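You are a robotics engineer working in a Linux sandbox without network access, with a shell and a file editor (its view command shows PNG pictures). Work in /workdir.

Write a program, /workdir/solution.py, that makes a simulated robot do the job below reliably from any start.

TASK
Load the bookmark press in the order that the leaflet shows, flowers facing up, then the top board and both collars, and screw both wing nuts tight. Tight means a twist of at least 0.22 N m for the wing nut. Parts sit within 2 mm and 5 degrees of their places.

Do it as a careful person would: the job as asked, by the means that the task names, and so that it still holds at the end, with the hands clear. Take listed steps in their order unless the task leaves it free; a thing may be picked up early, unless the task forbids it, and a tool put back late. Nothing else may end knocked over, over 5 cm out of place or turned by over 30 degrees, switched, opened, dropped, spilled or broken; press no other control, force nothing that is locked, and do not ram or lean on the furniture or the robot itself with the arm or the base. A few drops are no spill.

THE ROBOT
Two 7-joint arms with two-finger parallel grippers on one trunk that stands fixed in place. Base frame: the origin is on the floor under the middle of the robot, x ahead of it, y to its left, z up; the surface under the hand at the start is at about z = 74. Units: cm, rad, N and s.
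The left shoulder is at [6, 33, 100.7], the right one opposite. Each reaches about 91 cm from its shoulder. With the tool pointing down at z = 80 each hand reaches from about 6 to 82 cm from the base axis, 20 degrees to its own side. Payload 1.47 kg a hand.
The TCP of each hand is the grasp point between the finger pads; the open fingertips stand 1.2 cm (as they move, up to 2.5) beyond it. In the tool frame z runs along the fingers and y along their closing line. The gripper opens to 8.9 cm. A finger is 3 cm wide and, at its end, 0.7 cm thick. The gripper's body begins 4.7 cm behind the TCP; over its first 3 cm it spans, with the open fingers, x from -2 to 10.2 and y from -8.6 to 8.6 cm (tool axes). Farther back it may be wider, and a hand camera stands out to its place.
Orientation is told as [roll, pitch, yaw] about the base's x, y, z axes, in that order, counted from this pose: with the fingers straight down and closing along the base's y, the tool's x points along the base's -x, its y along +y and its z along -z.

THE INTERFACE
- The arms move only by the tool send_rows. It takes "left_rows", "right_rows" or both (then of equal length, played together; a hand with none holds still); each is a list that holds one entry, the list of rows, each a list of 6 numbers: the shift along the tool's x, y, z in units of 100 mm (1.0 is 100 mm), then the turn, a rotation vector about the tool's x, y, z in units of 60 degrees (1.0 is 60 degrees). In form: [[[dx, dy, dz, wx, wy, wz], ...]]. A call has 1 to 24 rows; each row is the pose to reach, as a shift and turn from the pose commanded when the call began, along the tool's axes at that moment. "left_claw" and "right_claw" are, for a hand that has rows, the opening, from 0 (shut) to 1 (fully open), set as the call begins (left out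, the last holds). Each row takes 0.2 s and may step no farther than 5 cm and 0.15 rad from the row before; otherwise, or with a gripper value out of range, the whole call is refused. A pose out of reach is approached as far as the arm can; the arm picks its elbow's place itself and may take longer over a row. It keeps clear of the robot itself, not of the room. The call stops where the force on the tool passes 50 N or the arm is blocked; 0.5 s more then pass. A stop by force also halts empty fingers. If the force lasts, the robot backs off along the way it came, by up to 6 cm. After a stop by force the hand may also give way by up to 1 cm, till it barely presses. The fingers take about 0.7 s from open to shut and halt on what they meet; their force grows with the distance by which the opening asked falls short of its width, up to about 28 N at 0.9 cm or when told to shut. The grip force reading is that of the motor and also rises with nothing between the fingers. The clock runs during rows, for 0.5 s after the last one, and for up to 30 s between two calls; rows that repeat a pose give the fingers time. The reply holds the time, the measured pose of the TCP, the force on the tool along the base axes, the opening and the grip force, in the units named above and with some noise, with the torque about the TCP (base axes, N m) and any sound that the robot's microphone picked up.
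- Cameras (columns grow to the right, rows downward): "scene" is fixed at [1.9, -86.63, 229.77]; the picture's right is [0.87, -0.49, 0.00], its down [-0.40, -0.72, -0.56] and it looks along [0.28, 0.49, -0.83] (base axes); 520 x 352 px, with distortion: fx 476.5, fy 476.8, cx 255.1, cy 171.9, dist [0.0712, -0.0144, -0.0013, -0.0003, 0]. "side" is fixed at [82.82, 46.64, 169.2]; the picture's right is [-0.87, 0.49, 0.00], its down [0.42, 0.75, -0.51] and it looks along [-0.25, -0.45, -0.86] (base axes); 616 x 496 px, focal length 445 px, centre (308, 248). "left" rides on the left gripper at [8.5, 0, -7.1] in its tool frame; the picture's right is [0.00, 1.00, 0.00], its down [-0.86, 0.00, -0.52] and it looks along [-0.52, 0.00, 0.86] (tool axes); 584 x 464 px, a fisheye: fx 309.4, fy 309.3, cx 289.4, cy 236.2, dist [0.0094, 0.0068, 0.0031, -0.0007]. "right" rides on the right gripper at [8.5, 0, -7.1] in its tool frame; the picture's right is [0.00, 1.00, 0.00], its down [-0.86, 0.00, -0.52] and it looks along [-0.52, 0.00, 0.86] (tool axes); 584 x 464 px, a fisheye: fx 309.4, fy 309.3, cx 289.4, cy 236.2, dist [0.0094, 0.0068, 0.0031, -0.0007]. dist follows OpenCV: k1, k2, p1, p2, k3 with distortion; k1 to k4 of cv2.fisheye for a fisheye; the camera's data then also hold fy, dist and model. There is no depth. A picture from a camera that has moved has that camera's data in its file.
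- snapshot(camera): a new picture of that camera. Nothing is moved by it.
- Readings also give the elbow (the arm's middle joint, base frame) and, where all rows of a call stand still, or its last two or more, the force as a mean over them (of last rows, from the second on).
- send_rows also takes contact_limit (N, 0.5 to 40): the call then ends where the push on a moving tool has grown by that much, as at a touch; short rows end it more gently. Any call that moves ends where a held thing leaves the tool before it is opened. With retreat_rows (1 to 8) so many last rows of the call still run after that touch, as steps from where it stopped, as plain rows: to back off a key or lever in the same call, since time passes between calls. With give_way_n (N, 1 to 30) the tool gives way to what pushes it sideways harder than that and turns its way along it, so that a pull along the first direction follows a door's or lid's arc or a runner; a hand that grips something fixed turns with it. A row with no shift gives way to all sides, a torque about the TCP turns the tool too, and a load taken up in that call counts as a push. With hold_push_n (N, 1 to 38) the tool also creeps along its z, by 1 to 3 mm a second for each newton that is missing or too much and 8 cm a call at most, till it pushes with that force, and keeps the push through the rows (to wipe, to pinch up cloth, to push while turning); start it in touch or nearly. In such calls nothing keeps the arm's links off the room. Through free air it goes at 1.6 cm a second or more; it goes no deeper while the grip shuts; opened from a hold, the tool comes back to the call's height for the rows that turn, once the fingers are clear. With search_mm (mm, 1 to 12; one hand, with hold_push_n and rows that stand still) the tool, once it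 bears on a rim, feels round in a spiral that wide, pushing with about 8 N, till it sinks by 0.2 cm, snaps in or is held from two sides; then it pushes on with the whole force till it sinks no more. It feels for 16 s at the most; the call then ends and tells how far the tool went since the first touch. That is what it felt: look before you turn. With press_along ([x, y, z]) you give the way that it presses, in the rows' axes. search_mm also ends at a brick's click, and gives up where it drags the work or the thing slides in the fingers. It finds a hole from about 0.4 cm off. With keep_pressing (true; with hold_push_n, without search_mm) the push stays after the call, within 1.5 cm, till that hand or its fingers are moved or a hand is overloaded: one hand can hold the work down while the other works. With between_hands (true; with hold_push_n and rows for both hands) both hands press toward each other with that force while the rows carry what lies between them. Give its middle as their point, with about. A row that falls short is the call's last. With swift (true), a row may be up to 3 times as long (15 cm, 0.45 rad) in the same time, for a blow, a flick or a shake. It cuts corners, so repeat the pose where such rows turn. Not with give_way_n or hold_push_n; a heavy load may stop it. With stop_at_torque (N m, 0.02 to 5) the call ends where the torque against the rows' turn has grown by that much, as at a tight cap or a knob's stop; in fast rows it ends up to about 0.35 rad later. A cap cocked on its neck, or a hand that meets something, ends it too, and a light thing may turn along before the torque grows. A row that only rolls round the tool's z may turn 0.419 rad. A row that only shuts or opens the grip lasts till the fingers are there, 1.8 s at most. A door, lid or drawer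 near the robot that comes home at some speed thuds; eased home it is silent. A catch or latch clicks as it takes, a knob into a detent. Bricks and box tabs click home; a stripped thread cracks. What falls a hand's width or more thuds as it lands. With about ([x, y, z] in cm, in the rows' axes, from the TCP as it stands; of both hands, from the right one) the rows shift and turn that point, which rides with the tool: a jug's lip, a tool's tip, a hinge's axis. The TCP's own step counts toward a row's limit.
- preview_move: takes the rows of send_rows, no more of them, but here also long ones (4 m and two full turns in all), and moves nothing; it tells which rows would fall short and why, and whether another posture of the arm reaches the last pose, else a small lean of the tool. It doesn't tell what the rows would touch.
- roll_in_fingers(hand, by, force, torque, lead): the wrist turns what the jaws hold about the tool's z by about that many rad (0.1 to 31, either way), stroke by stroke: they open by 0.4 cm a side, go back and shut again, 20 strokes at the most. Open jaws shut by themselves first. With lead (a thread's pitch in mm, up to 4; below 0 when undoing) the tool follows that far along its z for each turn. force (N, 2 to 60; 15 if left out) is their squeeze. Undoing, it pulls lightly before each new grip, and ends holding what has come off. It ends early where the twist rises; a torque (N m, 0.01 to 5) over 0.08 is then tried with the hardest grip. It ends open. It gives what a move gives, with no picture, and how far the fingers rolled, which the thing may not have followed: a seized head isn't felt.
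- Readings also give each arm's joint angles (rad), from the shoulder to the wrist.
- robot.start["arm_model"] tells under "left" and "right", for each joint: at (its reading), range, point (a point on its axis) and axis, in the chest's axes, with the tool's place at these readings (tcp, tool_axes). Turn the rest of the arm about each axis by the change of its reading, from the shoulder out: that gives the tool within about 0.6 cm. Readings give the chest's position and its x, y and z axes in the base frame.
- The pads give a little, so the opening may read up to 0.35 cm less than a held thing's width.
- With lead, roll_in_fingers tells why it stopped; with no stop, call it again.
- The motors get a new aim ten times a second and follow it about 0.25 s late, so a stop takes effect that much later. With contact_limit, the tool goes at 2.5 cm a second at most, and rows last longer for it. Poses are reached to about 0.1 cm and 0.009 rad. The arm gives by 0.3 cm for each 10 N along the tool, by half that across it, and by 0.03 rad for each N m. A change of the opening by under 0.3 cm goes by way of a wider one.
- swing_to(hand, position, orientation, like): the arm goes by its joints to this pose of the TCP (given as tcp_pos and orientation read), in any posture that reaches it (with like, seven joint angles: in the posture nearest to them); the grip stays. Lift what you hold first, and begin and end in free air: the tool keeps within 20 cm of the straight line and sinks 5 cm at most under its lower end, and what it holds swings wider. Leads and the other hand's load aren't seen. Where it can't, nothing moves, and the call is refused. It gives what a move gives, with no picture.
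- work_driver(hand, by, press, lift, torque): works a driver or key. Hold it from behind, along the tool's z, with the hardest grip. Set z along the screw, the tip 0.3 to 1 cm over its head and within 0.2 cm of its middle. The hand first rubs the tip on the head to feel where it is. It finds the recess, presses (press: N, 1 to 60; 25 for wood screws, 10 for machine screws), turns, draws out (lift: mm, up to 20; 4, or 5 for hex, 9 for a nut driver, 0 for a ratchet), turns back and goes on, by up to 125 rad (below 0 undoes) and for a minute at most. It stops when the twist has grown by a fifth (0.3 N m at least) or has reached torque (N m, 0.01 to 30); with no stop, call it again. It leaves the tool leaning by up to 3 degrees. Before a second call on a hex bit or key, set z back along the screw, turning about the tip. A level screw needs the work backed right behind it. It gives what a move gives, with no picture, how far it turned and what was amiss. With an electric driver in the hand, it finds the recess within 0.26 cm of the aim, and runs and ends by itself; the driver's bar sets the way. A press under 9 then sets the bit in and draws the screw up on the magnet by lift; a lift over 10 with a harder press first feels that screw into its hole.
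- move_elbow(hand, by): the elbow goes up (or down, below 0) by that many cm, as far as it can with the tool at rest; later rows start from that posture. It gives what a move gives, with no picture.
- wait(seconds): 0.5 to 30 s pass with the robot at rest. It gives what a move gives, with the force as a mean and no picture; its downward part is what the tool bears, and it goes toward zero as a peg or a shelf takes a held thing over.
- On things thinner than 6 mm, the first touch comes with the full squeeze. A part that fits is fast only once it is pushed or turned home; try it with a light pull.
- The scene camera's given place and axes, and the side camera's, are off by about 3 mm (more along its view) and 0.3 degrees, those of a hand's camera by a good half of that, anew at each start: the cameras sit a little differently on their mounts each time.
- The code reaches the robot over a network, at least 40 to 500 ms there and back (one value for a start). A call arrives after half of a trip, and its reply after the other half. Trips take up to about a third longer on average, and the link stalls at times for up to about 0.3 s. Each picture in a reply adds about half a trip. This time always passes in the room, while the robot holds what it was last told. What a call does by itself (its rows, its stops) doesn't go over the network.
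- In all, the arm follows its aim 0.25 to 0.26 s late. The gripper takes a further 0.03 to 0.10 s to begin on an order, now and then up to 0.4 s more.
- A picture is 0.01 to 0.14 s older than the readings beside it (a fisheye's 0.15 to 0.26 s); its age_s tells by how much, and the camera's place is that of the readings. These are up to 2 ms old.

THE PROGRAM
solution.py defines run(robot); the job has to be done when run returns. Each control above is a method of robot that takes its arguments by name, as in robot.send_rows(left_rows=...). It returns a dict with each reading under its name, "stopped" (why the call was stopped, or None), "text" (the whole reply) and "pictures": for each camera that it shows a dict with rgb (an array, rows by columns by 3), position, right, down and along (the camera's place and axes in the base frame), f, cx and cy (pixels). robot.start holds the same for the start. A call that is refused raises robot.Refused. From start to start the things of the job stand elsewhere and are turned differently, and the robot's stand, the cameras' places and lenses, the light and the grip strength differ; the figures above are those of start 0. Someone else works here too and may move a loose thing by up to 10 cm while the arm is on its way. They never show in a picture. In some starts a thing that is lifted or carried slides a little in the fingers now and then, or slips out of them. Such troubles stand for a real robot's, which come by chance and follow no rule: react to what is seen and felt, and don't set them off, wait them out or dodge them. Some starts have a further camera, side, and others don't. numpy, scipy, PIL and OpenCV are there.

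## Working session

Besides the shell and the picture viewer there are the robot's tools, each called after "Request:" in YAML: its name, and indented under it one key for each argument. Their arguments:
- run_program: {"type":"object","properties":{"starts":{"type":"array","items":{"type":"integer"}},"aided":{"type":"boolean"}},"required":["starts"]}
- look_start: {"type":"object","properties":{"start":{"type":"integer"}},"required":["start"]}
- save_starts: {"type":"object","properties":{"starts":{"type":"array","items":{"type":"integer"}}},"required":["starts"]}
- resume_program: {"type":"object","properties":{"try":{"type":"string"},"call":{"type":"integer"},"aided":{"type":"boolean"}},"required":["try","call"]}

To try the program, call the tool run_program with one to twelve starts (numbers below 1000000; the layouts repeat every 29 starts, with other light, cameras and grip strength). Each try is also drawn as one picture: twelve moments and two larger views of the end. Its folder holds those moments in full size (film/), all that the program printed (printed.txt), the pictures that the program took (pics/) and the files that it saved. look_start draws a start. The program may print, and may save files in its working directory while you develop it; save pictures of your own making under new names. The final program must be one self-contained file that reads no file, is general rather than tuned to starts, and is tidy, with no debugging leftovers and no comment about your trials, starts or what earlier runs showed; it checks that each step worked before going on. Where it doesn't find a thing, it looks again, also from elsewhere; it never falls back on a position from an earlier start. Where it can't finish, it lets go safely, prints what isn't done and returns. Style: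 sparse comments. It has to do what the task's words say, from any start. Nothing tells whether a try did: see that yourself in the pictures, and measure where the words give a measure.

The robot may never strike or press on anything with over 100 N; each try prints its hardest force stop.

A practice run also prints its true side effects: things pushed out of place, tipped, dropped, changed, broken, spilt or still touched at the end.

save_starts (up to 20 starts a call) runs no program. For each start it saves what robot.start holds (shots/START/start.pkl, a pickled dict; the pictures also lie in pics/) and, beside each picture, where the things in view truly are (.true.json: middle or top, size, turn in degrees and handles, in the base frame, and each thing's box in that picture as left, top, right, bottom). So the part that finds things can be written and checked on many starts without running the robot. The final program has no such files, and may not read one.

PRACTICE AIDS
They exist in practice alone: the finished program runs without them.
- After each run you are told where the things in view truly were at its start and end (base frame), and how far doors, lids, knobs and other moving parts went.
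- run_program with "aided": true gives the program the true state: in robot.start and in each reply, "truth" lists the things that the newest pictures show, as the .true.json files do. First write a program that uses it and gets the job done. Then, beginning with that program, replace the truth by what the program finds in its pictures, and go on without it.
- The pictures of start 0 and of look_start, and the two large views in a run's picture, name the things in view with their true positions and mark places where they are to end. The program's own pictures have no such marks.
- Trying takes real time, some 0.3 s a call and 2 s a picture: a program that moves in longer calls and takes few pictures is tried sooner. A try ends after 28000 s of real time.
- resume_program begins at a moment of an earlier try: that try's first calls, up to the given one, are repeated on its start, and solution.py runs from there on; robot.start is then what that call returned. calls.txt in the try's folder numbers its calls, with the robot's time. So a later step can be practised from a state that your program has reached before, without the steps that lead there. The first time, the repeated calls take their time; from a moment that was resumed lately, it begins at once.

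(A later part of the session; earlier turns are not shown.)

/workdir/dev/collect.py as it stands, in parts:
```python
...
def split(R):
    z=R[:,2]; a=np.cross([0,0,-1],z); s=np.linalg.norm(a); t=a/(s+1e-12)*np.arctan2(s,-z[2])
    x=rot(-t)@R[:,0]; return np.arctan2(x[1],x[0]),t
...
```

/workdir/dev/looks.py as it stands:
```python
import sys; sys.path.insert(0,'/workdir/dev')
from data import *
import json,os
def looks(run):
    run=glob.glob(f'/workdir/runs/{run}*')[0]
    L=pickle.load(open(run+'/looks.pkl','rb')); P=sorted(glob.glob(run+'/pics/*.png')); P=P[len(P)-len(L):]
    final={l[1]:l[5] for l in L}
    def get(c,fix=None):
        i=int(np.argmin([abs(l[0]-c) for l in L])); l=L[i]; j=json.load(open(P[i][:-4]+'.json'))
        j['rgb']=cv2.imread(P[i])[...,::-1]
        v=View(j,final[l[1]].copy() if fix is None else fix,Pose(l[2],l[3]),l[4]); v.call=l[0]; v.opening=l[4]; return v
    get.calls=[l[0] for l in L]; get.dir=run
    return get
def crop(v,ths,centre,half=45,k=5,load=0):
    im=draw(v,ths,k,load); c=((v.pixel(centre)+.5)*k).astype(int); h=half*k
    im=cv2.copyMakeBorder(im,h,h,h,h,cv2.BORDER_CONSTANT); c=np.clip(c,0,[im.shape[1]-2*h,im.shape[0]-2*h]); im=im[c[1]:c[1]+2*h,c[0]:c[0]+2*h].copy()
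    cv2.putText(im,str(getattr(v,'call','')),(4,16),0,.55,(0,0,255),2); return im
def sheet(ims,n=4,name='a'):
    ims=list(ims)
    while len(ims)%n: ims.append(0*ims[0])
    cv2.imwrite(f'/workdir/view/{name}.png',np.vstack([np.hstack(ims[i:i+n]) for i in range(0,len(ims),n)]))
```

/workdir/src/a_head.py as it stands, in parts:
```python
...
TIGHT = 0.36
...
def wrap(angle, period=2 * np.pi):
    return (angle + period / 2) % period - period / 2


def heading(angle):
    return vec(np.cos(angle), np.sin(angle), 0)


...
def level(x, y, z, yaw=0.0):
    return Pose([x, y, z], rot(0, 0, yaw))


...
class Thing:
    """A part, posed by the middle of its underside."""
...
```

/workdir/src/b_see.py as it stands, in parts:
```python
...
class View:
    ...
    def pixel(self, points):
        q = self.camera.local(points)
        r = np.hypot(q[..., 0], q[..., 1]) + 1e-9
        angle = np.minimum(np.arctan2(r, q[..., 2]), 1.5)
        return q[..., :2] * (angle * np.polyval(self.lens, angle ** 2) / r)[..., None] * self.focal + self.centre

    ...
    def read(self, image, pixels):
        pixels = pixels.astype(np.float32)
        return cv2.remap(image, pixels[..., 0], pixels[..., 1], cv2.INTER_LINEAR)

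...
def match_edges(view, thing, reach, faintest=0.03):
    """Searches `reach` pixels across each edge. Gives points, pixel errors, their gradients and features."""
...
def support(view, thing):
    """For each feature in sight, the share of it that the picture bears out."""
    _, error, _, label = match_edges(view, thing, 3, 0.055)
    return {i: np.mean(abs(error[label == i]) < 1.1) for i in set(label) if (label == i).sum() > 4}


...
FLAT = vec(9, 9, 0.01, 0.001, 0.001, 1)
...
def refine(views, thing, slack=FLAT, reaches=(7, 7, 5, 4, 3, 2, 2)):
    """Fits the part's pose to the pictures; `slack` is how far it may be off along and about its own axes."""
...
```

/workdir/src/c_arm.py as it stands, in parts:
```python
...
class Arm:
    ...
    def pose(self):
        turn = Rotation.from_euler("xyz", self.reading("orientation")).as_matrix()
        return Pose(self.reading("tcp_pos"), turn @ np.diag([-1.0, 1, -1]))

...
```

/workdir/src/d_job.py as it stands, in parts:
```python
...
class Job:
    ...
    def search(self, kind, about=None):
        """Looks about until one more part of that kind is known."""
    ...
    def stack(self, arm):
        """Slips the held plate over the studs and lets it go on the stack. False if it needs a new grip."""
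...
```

```bash
cd /workdir; cat > dev/tl.sh <<'EOF'
for s in "$@"; do echo "== $s"; grep -E "TIGHT|base (before|after)|TEXT" runs/*_start$s/log.txt | tail -n +1 | sed 's/^[^[]*//' | awk '/TIGHT/{ if ($3==2) {printf "\n %s z %s: ", $1, $(NF-5)}; printf "%d/%d ", $4*100,$5*100; last=$0; next} /before/{sub(/.* F /,"",last); printf "\n     F %s\n     %s", last, $0; next} {printf " %s", $0}'; echo; done
EOF
bash dev/tl.sh 129 109 93 79 125 92 90
```

```text
== 129

 [353] z 80.510: 4/1 -1/3 3/4 1/6 3/4 7/3 3/4 0/2 5/3 5/3 1/6 4/11 7/13 14/24 14/32 19/33 23/39 27/42 31/51 39/60 43/61 
     F [ 5.181 -0.274 27.7  ] z 80.438 by hand 80.441 op 0.450
     [405] base before [59.747 -2.334 73.996] 24.529 [407] base after [59.894 -2.469 74.   ] 23.368
 [509] z 80.502: 3/6 2/-1 6/6 -3/1 2/3 3/2 3/-1 1/5 2/4 2/4 0/4 4/8 4/4 8/3 6/9 11/18 14/25 17/31 20/42 25/45 31/51 40/54 42/65 
     F [ 4.465  0.249 24.5  ] z 80.422 by hand 80.435 op 0.400
     [565] base before [61.312 -2.555 73.999] 23.368 [567] base after [60.946  0.042 74.   ] 4.062
 [580] z 80.437: 52/70 52/71 
     F [ 5.72  -2.902 25.2  ] z 80.436 by hand 80.448 op 0.510
     [585] base before [60.887  0.12  74.   ] 4.062 [587] base after [60.861  0.146 74.   ] 2.510
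== 109

 [338] z 80.507: 3/3 2/4 2/4 3/2 8/3 5/-1 4/2 -4/-2 5/3 6/5 4/7 9/7 8/2 -1/2 4/5 3/5 -4/6 5/5 2/5 2/3 7/2 5/5 7/11 14/28 20/30 26/38 26/41 33/51 42/59 
     F [ 4.111 -0.055 26.7  ] z 80.393 by hand 80.445 op 0.400
     [415] base before [68.706  7.864 73.997] 86.580 [419] base after [68.202  7.907 74.   ] 82.935
 [518] z 80.513: 7/3 4/1 2/2 4/4 4/2 3/5 1/5 4/3 0/4 5/4 4/8 9/19 14/24 19/32 23/37 32/49 38/59 41/57 
     F [ 0.855  0.398 25.5  ] z 80.450 by hand 80.466 op 0.370
     [564] base before [68.18   6.777 74.   ] 82.935 [568] base after [66.588  6.814 74.   ] 93.518
 [580] z 80.392: 43/55 48/66 
     F [ 2.968  1.02  25.5  ] z 80.390 by hand 80.465 op 0.400
     [585] base before [66.429  6.805 74.   ] 93.518 [587] base after [66.55   6.891 73.999] 93.518
== 93

 [385] z 80.517: 4/-1 6/4 0/2 3/5 3/6 6/2 2/1 -1/4 3/2 -1/6 4/5 5/14 10/20 24/35 26/39 36/46 42/52 
     F [ 5.245  2.748 25.1  ] z 80.453 by hand 80.655 op 0.390
     [429] base before [38.631  7.931 73.997] 32.492 [431] base after [38.418  8.22  74.   ] 34.737
 [540] z 80.474: 4/3 0/5 9/14 23/37 22/34 35/50 36/51 43/55 
     F [ 2.941  0.029 24.4  ] z 80.456 by hand 80.675 op 0.390
     [557] base before [38.907  7.774 73.999] 34.737 [561] base after [38.777  8.002 74.   ] 30.232
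 [573] z 80.452: 40/56 49/68 
     F [ 5.753  3.237 27.   ] z 80.450 by hand 80.705 op 0.390
     [578] base before [38.682  8.096 74.   ] 30.232 [584] base after [39.364  8.272 74.   ] 29.767
== 79

 [303] z 80.515: 1/3 6/7 -2/4 6/-1 4/6 4/5 2/5 2/3 1/2 3/0 5/7 3/4 4/0 7/15 16/20 20/36 20/31 24/42 27/43 35/64 43/59 
     F [ 6.368  3.466 27.4  ] z 80.442 by hand 80.453 op 0.430
     [355] base before [52.771 11.078 73.997] 175.885 [357] base after [52.884 10.812 74.   ] 172.711
 [444] z 80.504: 3/4 2/-1 6/5 5/0 3/2 0/6 2/0 4/3 -1/5 3/3 2/9 0/7 6/12 11/20  [472] TEXT right hand out of reach, approached as far as the arm can: row 4 (row 4: the arm is stretched; short by 1.5 cm and 0.384 rad)21/28  [483] TEXT right hand out of reach, approached as far as the arm can: row 11 (row 11: the arm is stretched; short by 0.2 cm and 0.401 rad)28/40 27/38 31/50 35/55 44/56 
     F [ 4.284 -2.766 23.7  ] z 80.435 by hand 80.445 op 0.400
     [503] base before [53.926 10.952 73.999] 172.711 [505] base after [54.385 10.028 74.   ] 178.806
 [517] z 80.440: 41/62 51/70 
     F [ 2.966  1.662 24.9  ] z 80.438 by hand 80.455 op 0.390
     [522] base before [54.385 10.028 74.   ] 178.806 [524] base after [54.385 10.028 74.   ] 178.806
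== 125

 [321] z 80.495: 4/4 6/3 5/3 5/4 5/1 3/7 1/2 4/3 3/7 2/5 3/4 6/5 11/16 7/23 23/28 24/34 26/39 31/45 36/54 45/57 
     F [ 3.084 -2.149 26.   ] z 80.426 by hand 80.426 op 0.380
     [371] base before [63.437  9.157 73.997] 116.515 [373] base after [63.179  9.203 73.999] 118.615
 [472] z 80.490: 3/-1 7/1 4/3 0/4 4/4 5/2 1/5 1/3 5/9 3/1 -1/3 3/1 7/13 9/19 24/38 27/36 32/46 36/54 38/62 
     F [ 2.857 -0.192 23.3  ] z 80.420 by hand 80.453 op 0.420
     [520] base before [63.607  8.561 73.999] 118.615 [522] base after [63.607  8.561 73.999] 118.615
 [535] z 80.425: 35/50 49/69 
     F [ 0.774  0.878 24.8  ] z 80.423 by hand 80.452 op 0.440
     [540] base before [63.77   8.541 73.999] 118.615 [542] base after [64.121  8.686 74.   ] 116.861
== 92
 [58] TEXT heard: thud [477] TEXT heard: thud
 [645] z 80.514: 1/3 1/3 0/1 6/1 2/3 2/0 2/1 3/4 5/7 3/4 7/7 7/11 8/19 28/37 36/44 40/52 
     F [ 3.071 -0.327 24.6  ] z 80.453 by hand 80.575 op 0.400
     [687] base before [45.27  -8.07  73.996] 112.974 [689] base after [45.332 -7.965 73.995] 112.974
 [814] z 80.481: 1/4 0/1 1/2 3/3 3/4 -1/1 2/2 3/2 6/5 6/6 0/9 7/14 22/24 21/31 28/43 38/51 42/56 
     F [ 2.187  1.571 25.8  ] z 80.421 by hand 80.575 op 0.400
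     [858] base before [45.491 -7.424 73.993] 112.974 [860] base after [44.192 -7.62  74.   ] 104.833
 [872] z 80.456: 38/53 37/51 
     F [ 3.821  4.322 26.1  ] z 80.454 by hand 80.484 op 0.410
     [877] base before [44.282 -7.701 74.   ] 104.833 [879] base after [44.282 -7.701 74.   ] 104.833
== 90

 [333] z 80.499: 2/4 3/6 1/1 3/6 2/4 -1/5 1/10 4/1 1/5 4/3 1/2 6/8 10/7 11/21 20/24 20/34 24/37 26/38 28/42 44/46 
     F [ 2.108 -3.63  23.7  ] z 80.430 by hand 80.455 op 0.390
     [383] base before [37.216 15.062 73.997] 162.242 [385] base after [37.239 15.327 74.   ] 164.157
 [479] z 80.496: 2/3 -1/5 3/7 1/5 1/4 5/1 2/2 5/3 4/4 5/5 3/3 4/5 8/1 4/1 8/7 0/7 2/1 5/6 3/3 8/10 7/7 8/3 3/3 3/9 6/12 15/15 13/26 15/27 17/30 26/34 31/45 31/55 39/57 47/66 
     F [ 5.381  2.111 22.5  ] z 80.367 by hand 80.423 op 0.420
     [566] base before [37.172 14.851 73.999] 164.157 [568] base after [38.819 18.098 74.   ] 139.775
 [580] z 80.429: 37/51 45/61 
     F [ 6.618  0.228 26.3  ] z 80.427 by hand 80.450 op 0.470
     [585] base before [38.941 18.135 74.   ] 139.775 [587] base after [38.941 18.135 74.   ] 139.775
```

```bash
cd /workdir; cat > dev/yaw.py <<'EOF'
import sys,re
sys.path.insert(0,'/workdir/dev')
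from looks import *
for run in sys.argv[1:]:
    L=looks(run); log=open(L.dir+'/log.txt').read().split('\n'); print('==',run)
    m=[l for l in log if 'thing base' in l][0]; p=np.array(re.search(r'base \[([^\]]*)',m).group(1).split(),float); yaw=np.radians(float(re.search(r'yaw (\S+)',m).group(1))); out=''; F=None
    for l in log:
        if 'nut sunk' in l: out+='\nNUT '
        if 'TIGHT 2 ' in l: out+='| '
        if 'base after' in l: out+=' => %s'%l.split()[-1]
        m=re.match(r'\[(\d+)\] nutfit \[([^\]]*)\]',l)
        if m:
            v=L(int(m.group(1))); n=np.array(m.group(2).split(),float); sgn=np.sign((p-n)@heading(yaw))
            def sc(y):
                c=n+sgn*8.8*heading(y); return sum((abs(match_edges(v,Thing(k,level(c[0],c[1],z,y)),4,0.055)[1])<2.5).sum() for k,z in (('board',78.3),))
            ys=yaw+np.radians(np.arange(-25,25,1.)); y=ys[np.argmax([sc(y) for y in ys])]; c=n+sgn*8.8*heading(y)
            t=refine([v],Thing('board',level(c[0],c[1],78.3,y)),FLAT,(5,4,3,2,2)); q=np.mean(list(support(v,t).values()))
            if q>.6: yaw,p=y+wrap(t.pose.yaw-y),t.pose.p
            out+='%.0f%s '%(np.degrees(yaw),'' if q>.6 else '?')
    print(out)
EOF
python dev/yaw.py 016_start129 016_start109 016_start90 016_start79 016_start92; grep -A22 "nut sunk" runs/016_start90/log.txt | tail -23 | cut -c1-170
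```

```text
== 016_start129

NUT 25? 25? 25? 25? 25? 25? 25? 25? 25? 25? 25? | 25?  => 23.368
NUT 25? 25? 25? 21 21? 21? 21? 21? 21? 21? 21? | 21?  => 4.0624 |  => 2.510
== 016_start109

NUT 86? 87 85 85? 85? 85? 85? 84 84? 84? | 84? 83  => 82.935
NUT 83? 83? 83? 83 84 84 84? 86 86? 86? 86? | 86?  => 93.51886? |  => 93.518
== 016_start90

NUT 162 162? 163 164 164? 164? 164 164 164? 165 165 | 165?  => 164.157
NUT 164 164? 161 160 160? 153 153? 148 148? 142 | 142 142?  => 139.775139 |  => 139.775
== 016_start79

NUT 176? 175 175? 175? 175? 174 174? 174? 174? 174? 174 | 174?  => 172.711
NUT 174? 174? 174? 175 175? 175? 179 179? 179? 180 180 | 180? 180?  => 178.806179 |  => 178.806
== 016_start92

NUT 113 113 113 113 112 112 113 113 113? 113? 113? | 113  => 112.974
NUT 
NUT 
NUT 113 109 109? 109? 109 107 107 107 108 108? 106 106 | 106  => 104.833105 |  => 104.833
[414] nut sunk [-0.069  0.064 -0.358]
[415]  mv l 2 [45.81 13.24 83.61] err [-0.01  0.02  0.01] op 1.41 F [ 1.3 -1.8  0.1] Tz 0.01 sag 0.03 J7 -1.52  
[416]  mv l 11 [45.82 13.27 83.61] err [0.   0.05 0.  ] op 7.06 F [-0.2  0.5  0.1] Tz 0.00 sag 0.02 J7 1.59 {left_claw:0.790} 
[417] nutfit [45.736 13.212 80.942] [-0.064 -0.144  0.001] dyaw 0.083 {0:0.475 1:0.500 2:0.214 3:0.429}
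[418]  mv l 7 [45.71 13.38 84.63] err [-0.09  0.02  0.03] op 7.03 F [ 0.5  0.5 -0.1] Tz -0.02 sag 0.01 J7 1.60  
[419]  mv l 4 [45.75 13.38 84.64] err [-0.04  0.02  0.02] op 0.35 F [ 1.4 -0.4  0.4] Tz -0.05 sag 0.01 J7 1.61 {left_claw:0.000} 
[420]  mv l 23 [45.67 13.24 84.57] err [-0.12 -0.12 -0.05] op 0.35 F [-2.4 -2.4  8.4] Tz 0.03 sag 0.03 J7 -1.51 {hold_push_n:8 stop_at_torque:0.080} 
[420] STROKE z 80.891 by hand 81.208 None
[421]  mv l 2 [45.67 13.33 84.68] err [0.   0.09 0.11] op 0.35 F [-1.   0.5 -0.8] Tz 0.04 sag 0.02 J7 -1.52  
[422]  mv l 11 [45.6  13.28 84.61] err [-0.07  0.03 -0.06] op 7.00 F [-0.1  0.2  0.6] Tz -0.01 sag 0.02 J7 1.61 {left_claw:0.790} 
[423] nutfit [45.692 13.299 80.892] [-0.108 -0.057  0.001] dyaw -0.007 {0:0.975 1:1.000 2:0.714 3:0.929}
[424]  mv l 2 [45.6  13.29 84.47] err [-0.09 -0.01 -0.08] op 7.00 F [ 0.1  0.1 -0.6] Tz 0.00 sag 0.02 J7 1.60  
[425]  mv l 4 [45.62 13.29 84.47] err [-0.06 -0.01 -0.04] op 0.37 F [1.2 0.7 0.2] Tz -0.04 sag 0.02 J7 1.60 {left_claw:0.000} 
[426]  mv l 23 [45.92 13.48 84.42] err [ 0.24  0.18 -0.08] op 0.37 F [-0.6  4.9  8.8] Tz 0.02 sag 0.05 J7 -1.50 {hold_push_n:8 stop_at_torque:0.080} 
[426] STROKE z 80.842 by hand 81.056 None
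[427]  mv l 7 [45.91 13.49 84.41] err [-0.01  0.01 -0.01] op 0.37 F [2.9 2.1 1.8] Tz 0.05 sag 0.04 J7 -1.52  
[428]  mv l 11 [45.9  13.45 84.39] err [-0.02 -0.03 -0.03] op 6.99 F [ 1.  -0.7 -0.4] Tz -0.02 sag 0.02 J7 1.60 {left_claw:0.790} 
[429] nutfit [45.783 13.298 80.843] [ 0.091 -0.002  0.001] dyaw -0.013 {0:0.975 1:1.000 2:0.500 3:1.000}
[430]  mv l 2 [45.73 13.27 84.5 ] err [-0.05 -0.03 -0.  ] op 6.99 F [-0.1 -0.1  0.4] Tz 0.04 sag 0.01 J7 1.59  
[431]  mv l 4 [45.76 13.27 84.49] err [-0.02 -0.03 -0.01] op 0.36 F [ 1.  -0.6  0.4] Tz 0.03 sag 0.01 J7 1.59 {left_claw:0.000} 
[432]  mv l 23 [45.91 13.42 84.44] err [ 0.13  0.13 -0.06] op 0.36 F [1.3 3.6 6.5] Tz 0.01 sag 0.04 J7 -1.51 {hold_push_n:8 stop_at_torque:0.080} 
[432] STROKE z 80.793 by hand 81.077 None
[433]  mv l 2 [45.91 13.43 84.44] err [0.   0.01 0.  ] op 0.36 F [2.8 1.6 2. ] Tz 0.02 sag 0.04 J7 -1.52  
```

```bash
cd /workdir; grep -E "nutfit" runs/016_start129/log.txt | tail -14 | cut -c1-60 | tr '\n' ' '; python - <<'EOF'
import sys,re
sys.path.insert(0,'/workdir/dev')
from looks import *
ims=[]
for run in ('016_start129','016_start109'):
    L=looks(run); log=open(L.dir+'/log.txt').read()
    log=log[log.rfind('nut sunk'):]; c=[(int(a),np.array(b.split(),float)) for a,b in re.findall(r'\[(\d+)\] nutfit \[([^\]]*)\]',log)][:-1]
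    for k,n in [c[0],c[3],c[6],c[9],c[-1]]+[(int(re.search(r'\[(\d+)\] base after',log).group(1)),c[-1][1])]:
        v=L(k); x,y=np.meshgrid(np.arange(22,-22,-.16),np.arange(22,-22,-.16),indexing='ij'); P=np.stack([x+n[0],y+n[1],0*x+79.5],-1)
        px=v.pixel(P); im=(v.read(v.rgb,px)*(.4+.6*v.read(v.free,px)[...,None]))[...,::-1].astype(np.uint8).copy(); cv2.putText(im,str(k),(4,16),0,.55,(0,0,255),2); ims.append(im)
sheet(ims,6)
EOF
```

```text
[382] nutfit [51.75  -6.057 80.451] [ 0.009 -0.07   0.   ] d [441] nutfit [68.151  1.197 80.995] [ 0.064 -0.175  0.003] d [447] nutfit [68.31   1.123 80.945] [ 0.159 -0.074  0.   ] d [453] nutfit [68.471  1.092 80.896] [ 0.16  -0.031  0.   ] d [459] nutfit [68.626  0.994 80.846] [ 0.155 -0.098  0.001] d [465] nutfit [68.762  0.953 80.797] [ 0.136 -0.041  0.001] d [471] nutfit [68.922  0.939 80.748] [ 0.159 -0.014  0.   ] d [477] nutfit [69.056  0.917 80.699] [ 0.134 -0.021  0.001] d [483] nutfit [69.25  0.99 80.65] [0.194 0.072 0.001] dyaw 0. [489] nutfit [69.436  0.985 80.601] [ 0.187 -0.005  0.001] d [495] nutfit [69.552  0.985 80.552] [ 0.116 -0.     0.001] d [501] nutfit [69.564  0.992 80.503] [0.012 0.008 0.001] dyaw [540] nutfit [69.39   0.936 80.439] [-0.174 -0.057  0.001] d [572] nutfit [52.109 -0.503 80.439] [-0.059  0.078  0.001] d 
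```

View /workdir/view/a.png

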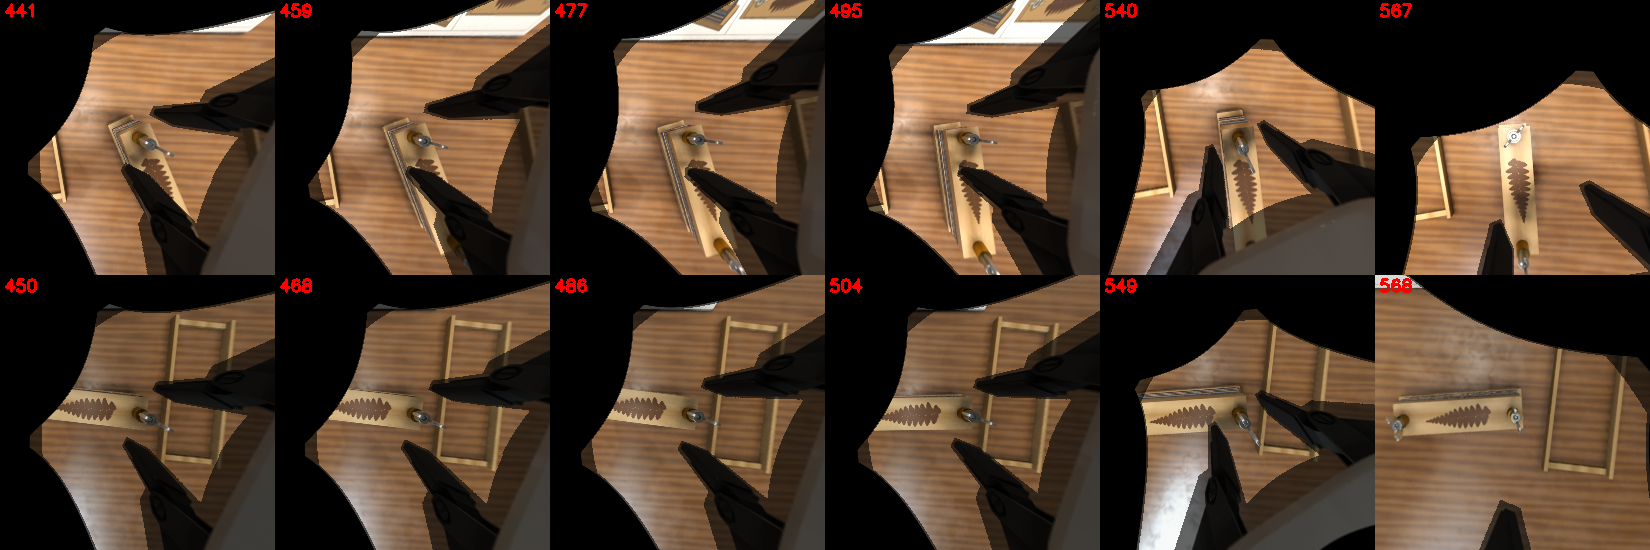

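```bash
cd /workdir; awk -F'[][]' '$2>=508 && $2<=566' runs/016_start109/log.txt | grep -v TIGHT | cut -c1-125 | sed 's/sag [^ ]* //; s/hold_push_n/P/'
```

```text
[508]  mv l 2 [67.17 -1.69 84.08] err [ 0.   -0.01  0.  ] op 0.35 F [1.4 2.6 2. ] Tz -0.03 J7 -1.31  
[509]  mv l 11 [67.1  -1.88 83.84] err [-0.07 -0.2  -0.24] op 6.96 F [-0.3 -0.8 -0.4] Tz 0.02 J7 1.68 {left_claw:0.7
[510] nutfit [67.019 -1.908 80.514] [-0.078 -0.225  0.001] dyaw 0.005 {0:0.975 1:1.000 2:0.643 3:0.643}
[511]  mv l 2 [66.93 -2.04 84.13] err [-0.09 -0.13 -0.04] op 6.96 F [ 0.1 -1.1 -0.1] Tz -0.05 J7 1.69  
[512]  mv l 4 [66.95 -2.06 84.11] err [-0.06 -0.14 -0.03] op 0.33 F [ 1.4 -0.9 -0.1] Tz -0.04 J7 1.69 {left_claw:0.0
[513]  mv l 3 [66.97 -2.05 84.1 ] err [-0.07 -0.13 -0.04] op 0.33 F [-2.8  0.2  8.4] Tz 0.00 J7 1.69 {P:8}
[514]  mv l 3 [67.   -2.07 84.1 ] err [ 0.01 -0.21  0.41] op 0.33 F [-7.2  2.4 16.2] Tz 0.03 J7 1.69 {P:16
[515]  mv l 3 [66.98 -2.06 84.05] err [ 0.12 -0.33  0.75] op 0.33 F [-6.8  1.8 23.6] Tz 0.05 J7 1.69 {P:25
[516]  mv l 3 [67.   -2.05 83.95] err [ 0.27 -0.43  1.06] op 0.33 F [-3.7 -0.3 23.1] Tz 0.03 J7 1.69 {P:25
[517]  mv l 3 [66.95 -2.06 83.9 ] err [ 0.22 -0.44  1.06] op 0.33 F [-4.5  0.4 24.6] Tz 0.03 J7 1.57 {P:25
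[518]  mv l 3 [66.94 -2.05 83.9 ] err [ 0.29 -0.52  1.18] op 0.33 F [-1.4 -1.1 24.9] Tz 0.07 J7 1.57 {P:25
[519]  mv l 3 [66.94 -2.05 83.89] err [ 0.29 -0.52  1.17] op 0.33 F [-3.   0.2 25.7] Tz 0.01 J7 1.47 {P:25
[520]  mv l 3 [66.93 -2.04 83.89] err [ 0.33 -0.59  1.21] op 0.33 F [-1.  -1.7 25.4] Tz 0.04 J7 1.46 {P:25
[521]  mv l 6 [66.91 -1.95 83.86] err [ 0.31 -0.5   1.15] op 0.33 F [-3.1 -0.8 25.7] Tz 0.02 J7 1.18 {P:25
[522]  mv l 3 [66.9  -1.95 83.86] err [ 0.35 -0.57  1.19] op 0.33 F [-0.8 -2.5 25.4] Tz 0.02 J7 1.17 {P:25
[523]  mv l 6 [66.89 -1.91 83.87] err [ 0.34 -0.53  1.17] op 0.33 F [-1.4 -2.2 24.8] Tz 0.04 J7 0.89 {P:25
[524]  mv l 3 [66.89 -1.91 83.87] err [ 0.36 -0.56  1.13] op 0.33 F [-2.9 -1.7 25.5] Tz 0.04 J7 0.89 {P:25
[525]  mv l 6 [66.9  -1.86 83.87] err [ 0.37 -0.51  1.16] op 0.33 F [-2.7  0.1 24.8] Tz 0.02 J7 0.61 {P:25
[526]  mv l 3 [66.89 -1.84 83.88] err [ 0.4  -0.57  1.13] op 0.33 F [-0.3 -2.3 24.3] Tz 0.04 J7 0.61 {P:25
[527]  mv l 6 [66.92 -1.79 83.84] err [ 0.43 -0.52  1.05] op 0.33 F [-0.1 -0.1 26.4] Tz 0.05 J7 0.32 {P:25
[528]  mv l 3 [66.92 -1.79 83.84] err [ 0.43 -0.6   1.2 ] op 0.33 F [-0.9 -2.8 24.6] Tz 0.03 J7 0.32 {P:25
[529]  mv l 6 [66.94 -1.75 83.83] err [ 0.45 -0.56  1.09] op 0.33 F [ 0.9 -2.2 24.3] Tz 0.05 J7 0.04 {P:25
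[530]  mv l 3 [66.95 -1.75 83.83] err [ 0.43 -0.6   1.08] op 0.33 F [-1.5 -2.  24.7] Tz 0.01 J7 0.04 {P:25
[531]  mv l 6 [66.95 -1.71 83.83] err [ 0.43 -0.56  1.1 ] op 0.33 F [ 2.  -2.7 25.3] Tz 0.03 J7 -0.25 {P:2
[532]  mv l 3 [66.96 -1.7  83.83] err [ 0.39 -0.57  1.13] op 0.33 F [-1.1 -2.  26.4] Tz 0.04 J7 -0.25 {P:2
[533]  mv l 6 [67.   -1.68 83.82] err [ 0.43 -0.55  1.18] op 0.33 F [ 0.5 -2.3 25.6] Tz 0.04 J7 -0.53 {P:2
[534]  mv l 3 [67.   -1.67 83.82] err [ 0.41 -0.57  1.14] op 0.33 F [ 1.2 -2.2 25. ] Tz 0.00 J7 -0.53 {P:2
[535]  mv l 6 [67.06 -1.66 83.83] err [ 0.47 -0.56  1.12] op 0.33 F [-0.2 -2.7 24.6] Tz 0.04 J7 -0.81 {P:2
[536]  mv l 3 [67.06 -1.66 83.83] err [ 0.46 -0.59  1.09] op 0.33 F [ 0.8 -2.6 26.5] Tz 0.05 J7 -0.81 {P:2
[537]  mv l 6 [67.13 -1.69 83.82] err [ 0.53 -0.62  1.18] op 0.33 F [ 1.6 -4.6 23.2] Tz 0.08 J7 -1.10 {P:2
[538]  mv l 3 [67.13 -1.69 83.82] err [ 0.49 -0.61  1.02] op 0.33 F [-0.2  0.  25.4] Tz 0.04 J7 -1.10 {P:2
[539]  mv l 6 [67.17 -1.71 83.82] err [ 0.53 -0.63  1.13] op 0.33 F [ 2.9 -4.1 24.5] Tz 0.19 J7 -1.38 {P:2
[540]  mv l 3 [67.18 -1.71 83.82] err [ 0.47 -0.62  1.09] op 0.33 F [ 0.2 -2.9 26.3] Tz 0.09 J7 -1.39 {P:2
[541]  mv l 6 [67.21 -1.71 83.81] err [ 0.5  -0.62  1.17] op 0.41 F [ 3.1 -4.4 25.1] Tz 0.24 J7 -1.67 {P:2
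[542]  mv l 3 [67.22 -1.71 83.81] err [ 0.44 -0.62  1.12] op 0.37 F [ 1.7 -3.9 24.6] Tz 0.14 J7 -1.67 {P:2
[543]  mv l 3 [67.24 -1.73 83.81] err [ 0.46 -0.64  1.09] op 0.39 F [-0.8 -2.4 25. ] Tz 0.32 J7 -1.78 {P:2
[544]  mv l 3 [67.23 -1.73 83.81] err [ 0.46 -0.67  1.11] op 0.39 F [ 2.4 -4.5 24.8] Tz 0.19 J7 -1.78 {P:2
[545]  mv l 3 [67.23 -1.74 83.81] err [ 0.46 -0.68  1.1 ] op 0.39 F [ 2.3 -5.9 23.8] Tz 0.37 J7 -1.89 {P:2
[546]  mv l 3 [67.23 -1.74 83.81] err [ 0.4  -0.64  1.05] op 0.39 F [ 2.2 -5.3 24.3] Tz 0.23 J7 -1.90 {P:2
[547]  mv l 7 [67.4  -1.8  83.84] err [ 0.17 -0.06  0.03] op 0.39 F [-6.8  4.6 17.7] Tz 0.03 J7 -1.93  
[548]  mv l 11 [67.28 -1.81 82.49] err [ 0.05 -0.07 -1.32] op 6.96 F [ 0.3 -0.2  0.9] Tz 0.01 J7 1.09 {left_claw:0.7
[549] nutfit [67.097 -1.956 80.456] [ 0.078 -0.049  0.001] dyaw -0.013 {0:0.825 1:1.000 2:0.786 3:0.429}
[550]  mv l 7 [67.04 -2.01 84.08] err [-0.06 -0.05 -0.03] op 6.96 F [-0.4  0.3  0.3] Tz 0.03 J7 1.10  
[551]  mv l 4 [67.03 -1.97 84.07] err [-0.02  0.03 -0.01] op 0.33 F [-0.2  0.3  0.2] Tz 0.11 J7 1.10 {left_claw:0.00
[552]  mv l 3 [67.03 -1.97 84.06] err [-0.01  0.   -0.02] op 0.33 F [-4.5  1.8  8.1] Tz 0.07 J7 1.10 {P:8}
[553]  mv l 3 [67.03 -1.97 84.06] err [ 0.07 -0.09  0.4 ] op 0.33 F [-6.3  3.8 15. ] Tz 0.11 J7 1.10 {P:16
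[554]  mv l 3 [67.04 -1.95 83.97] err [ 0.2  -0.22  0.65] op 0.33 F [-6.9  3.  23.2] Tz 0.14 J7 1.10 {P:25
[555]  mv l 3 [67.04 -1.94 83.94] err [ 0.32 -0.35  1.11] op 0.33 F [-5.8  1.9 23.2] Tz 0.15 J7 1.10 {P:25
[556]  mv l 3 [67.04 -1.94 83.84] err [ 0.32 -0.35  1.02] op 0.37 F [-3.4  1.1 24. ] Tz 0.49 J7 1.00 {P:25
[557]  mv l 3 [67.03 -1.94 83.84] err [ 0.37 -0.45  1.15] op 0.37 F [-3.9  0.3 25.4] Tz 0.32 J7 0.99 {P:25
[558]  mv l 3 [67.04 -1.93 83.84] err [ 0.38 -0.44  1.21] op 0.37 F [-2.8 -0.3 24. ] Tz 0.59 J7 0.88 {P:25
[559]  mv l 3 [67.03 -1.92 83.84] err [ 0.42 -0.51  1.12] op 0.37 F [-1.4 -0.1 23.5] Tz 0.38 J7 0.88 {P:25
[560]  mv l 3 [67.03 -1.91 83.83] err [ 0.42 -0.5   1.07] op 0.37 F [-1.6 -1.  25. ] Tz 0.58 J7 0.77 {P:25
[561]  mv l 3 [67.02 -1.91 83.83] err [ 0.43 -0.56  1.16] op 0.37 F [-0.5 -0.8 25.5] Tz 0.41 J7 0.77 {P:25
[562]  mv l 7 [67.12 -1.94 83.83] err [ 0.1  -0.03  0.  ] op 0.37 F [-4.9  5.2 15.4] Tz 0.21 J7 0.76  
[563]  mv l 4 [67.12 -1.97 83.76] err [ 0.1  -0.06 -0.07] op 6.97 F [ 0.4  0.3 -0.5] Tz 0.01 J7 0.76 {left_claw:0.79
[564]  mv l 7 [67.02 -1.93 86.49] err [-0.01 -0.01 -1.27] op 6.97 F [-0.6 -0.4  0.7] Tz 0.01 J7 0.76  
[564] base before [68.18   6.777 74.   ] 82.935
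[565]  mv l 15 [68.26  6.75 85.93] err [ 0.08 -0.03  0.13] op 8.91 F [-0.5 -0.3  0. ] Tz 0.02 J7 1.77 {left_claw:1.0
[566] lid board [-0.012  0.085 -0.005] -0.003 {0:0.188 1:0.000 2:0.219 3:0.143 4:0.333 5:0.250} card
```

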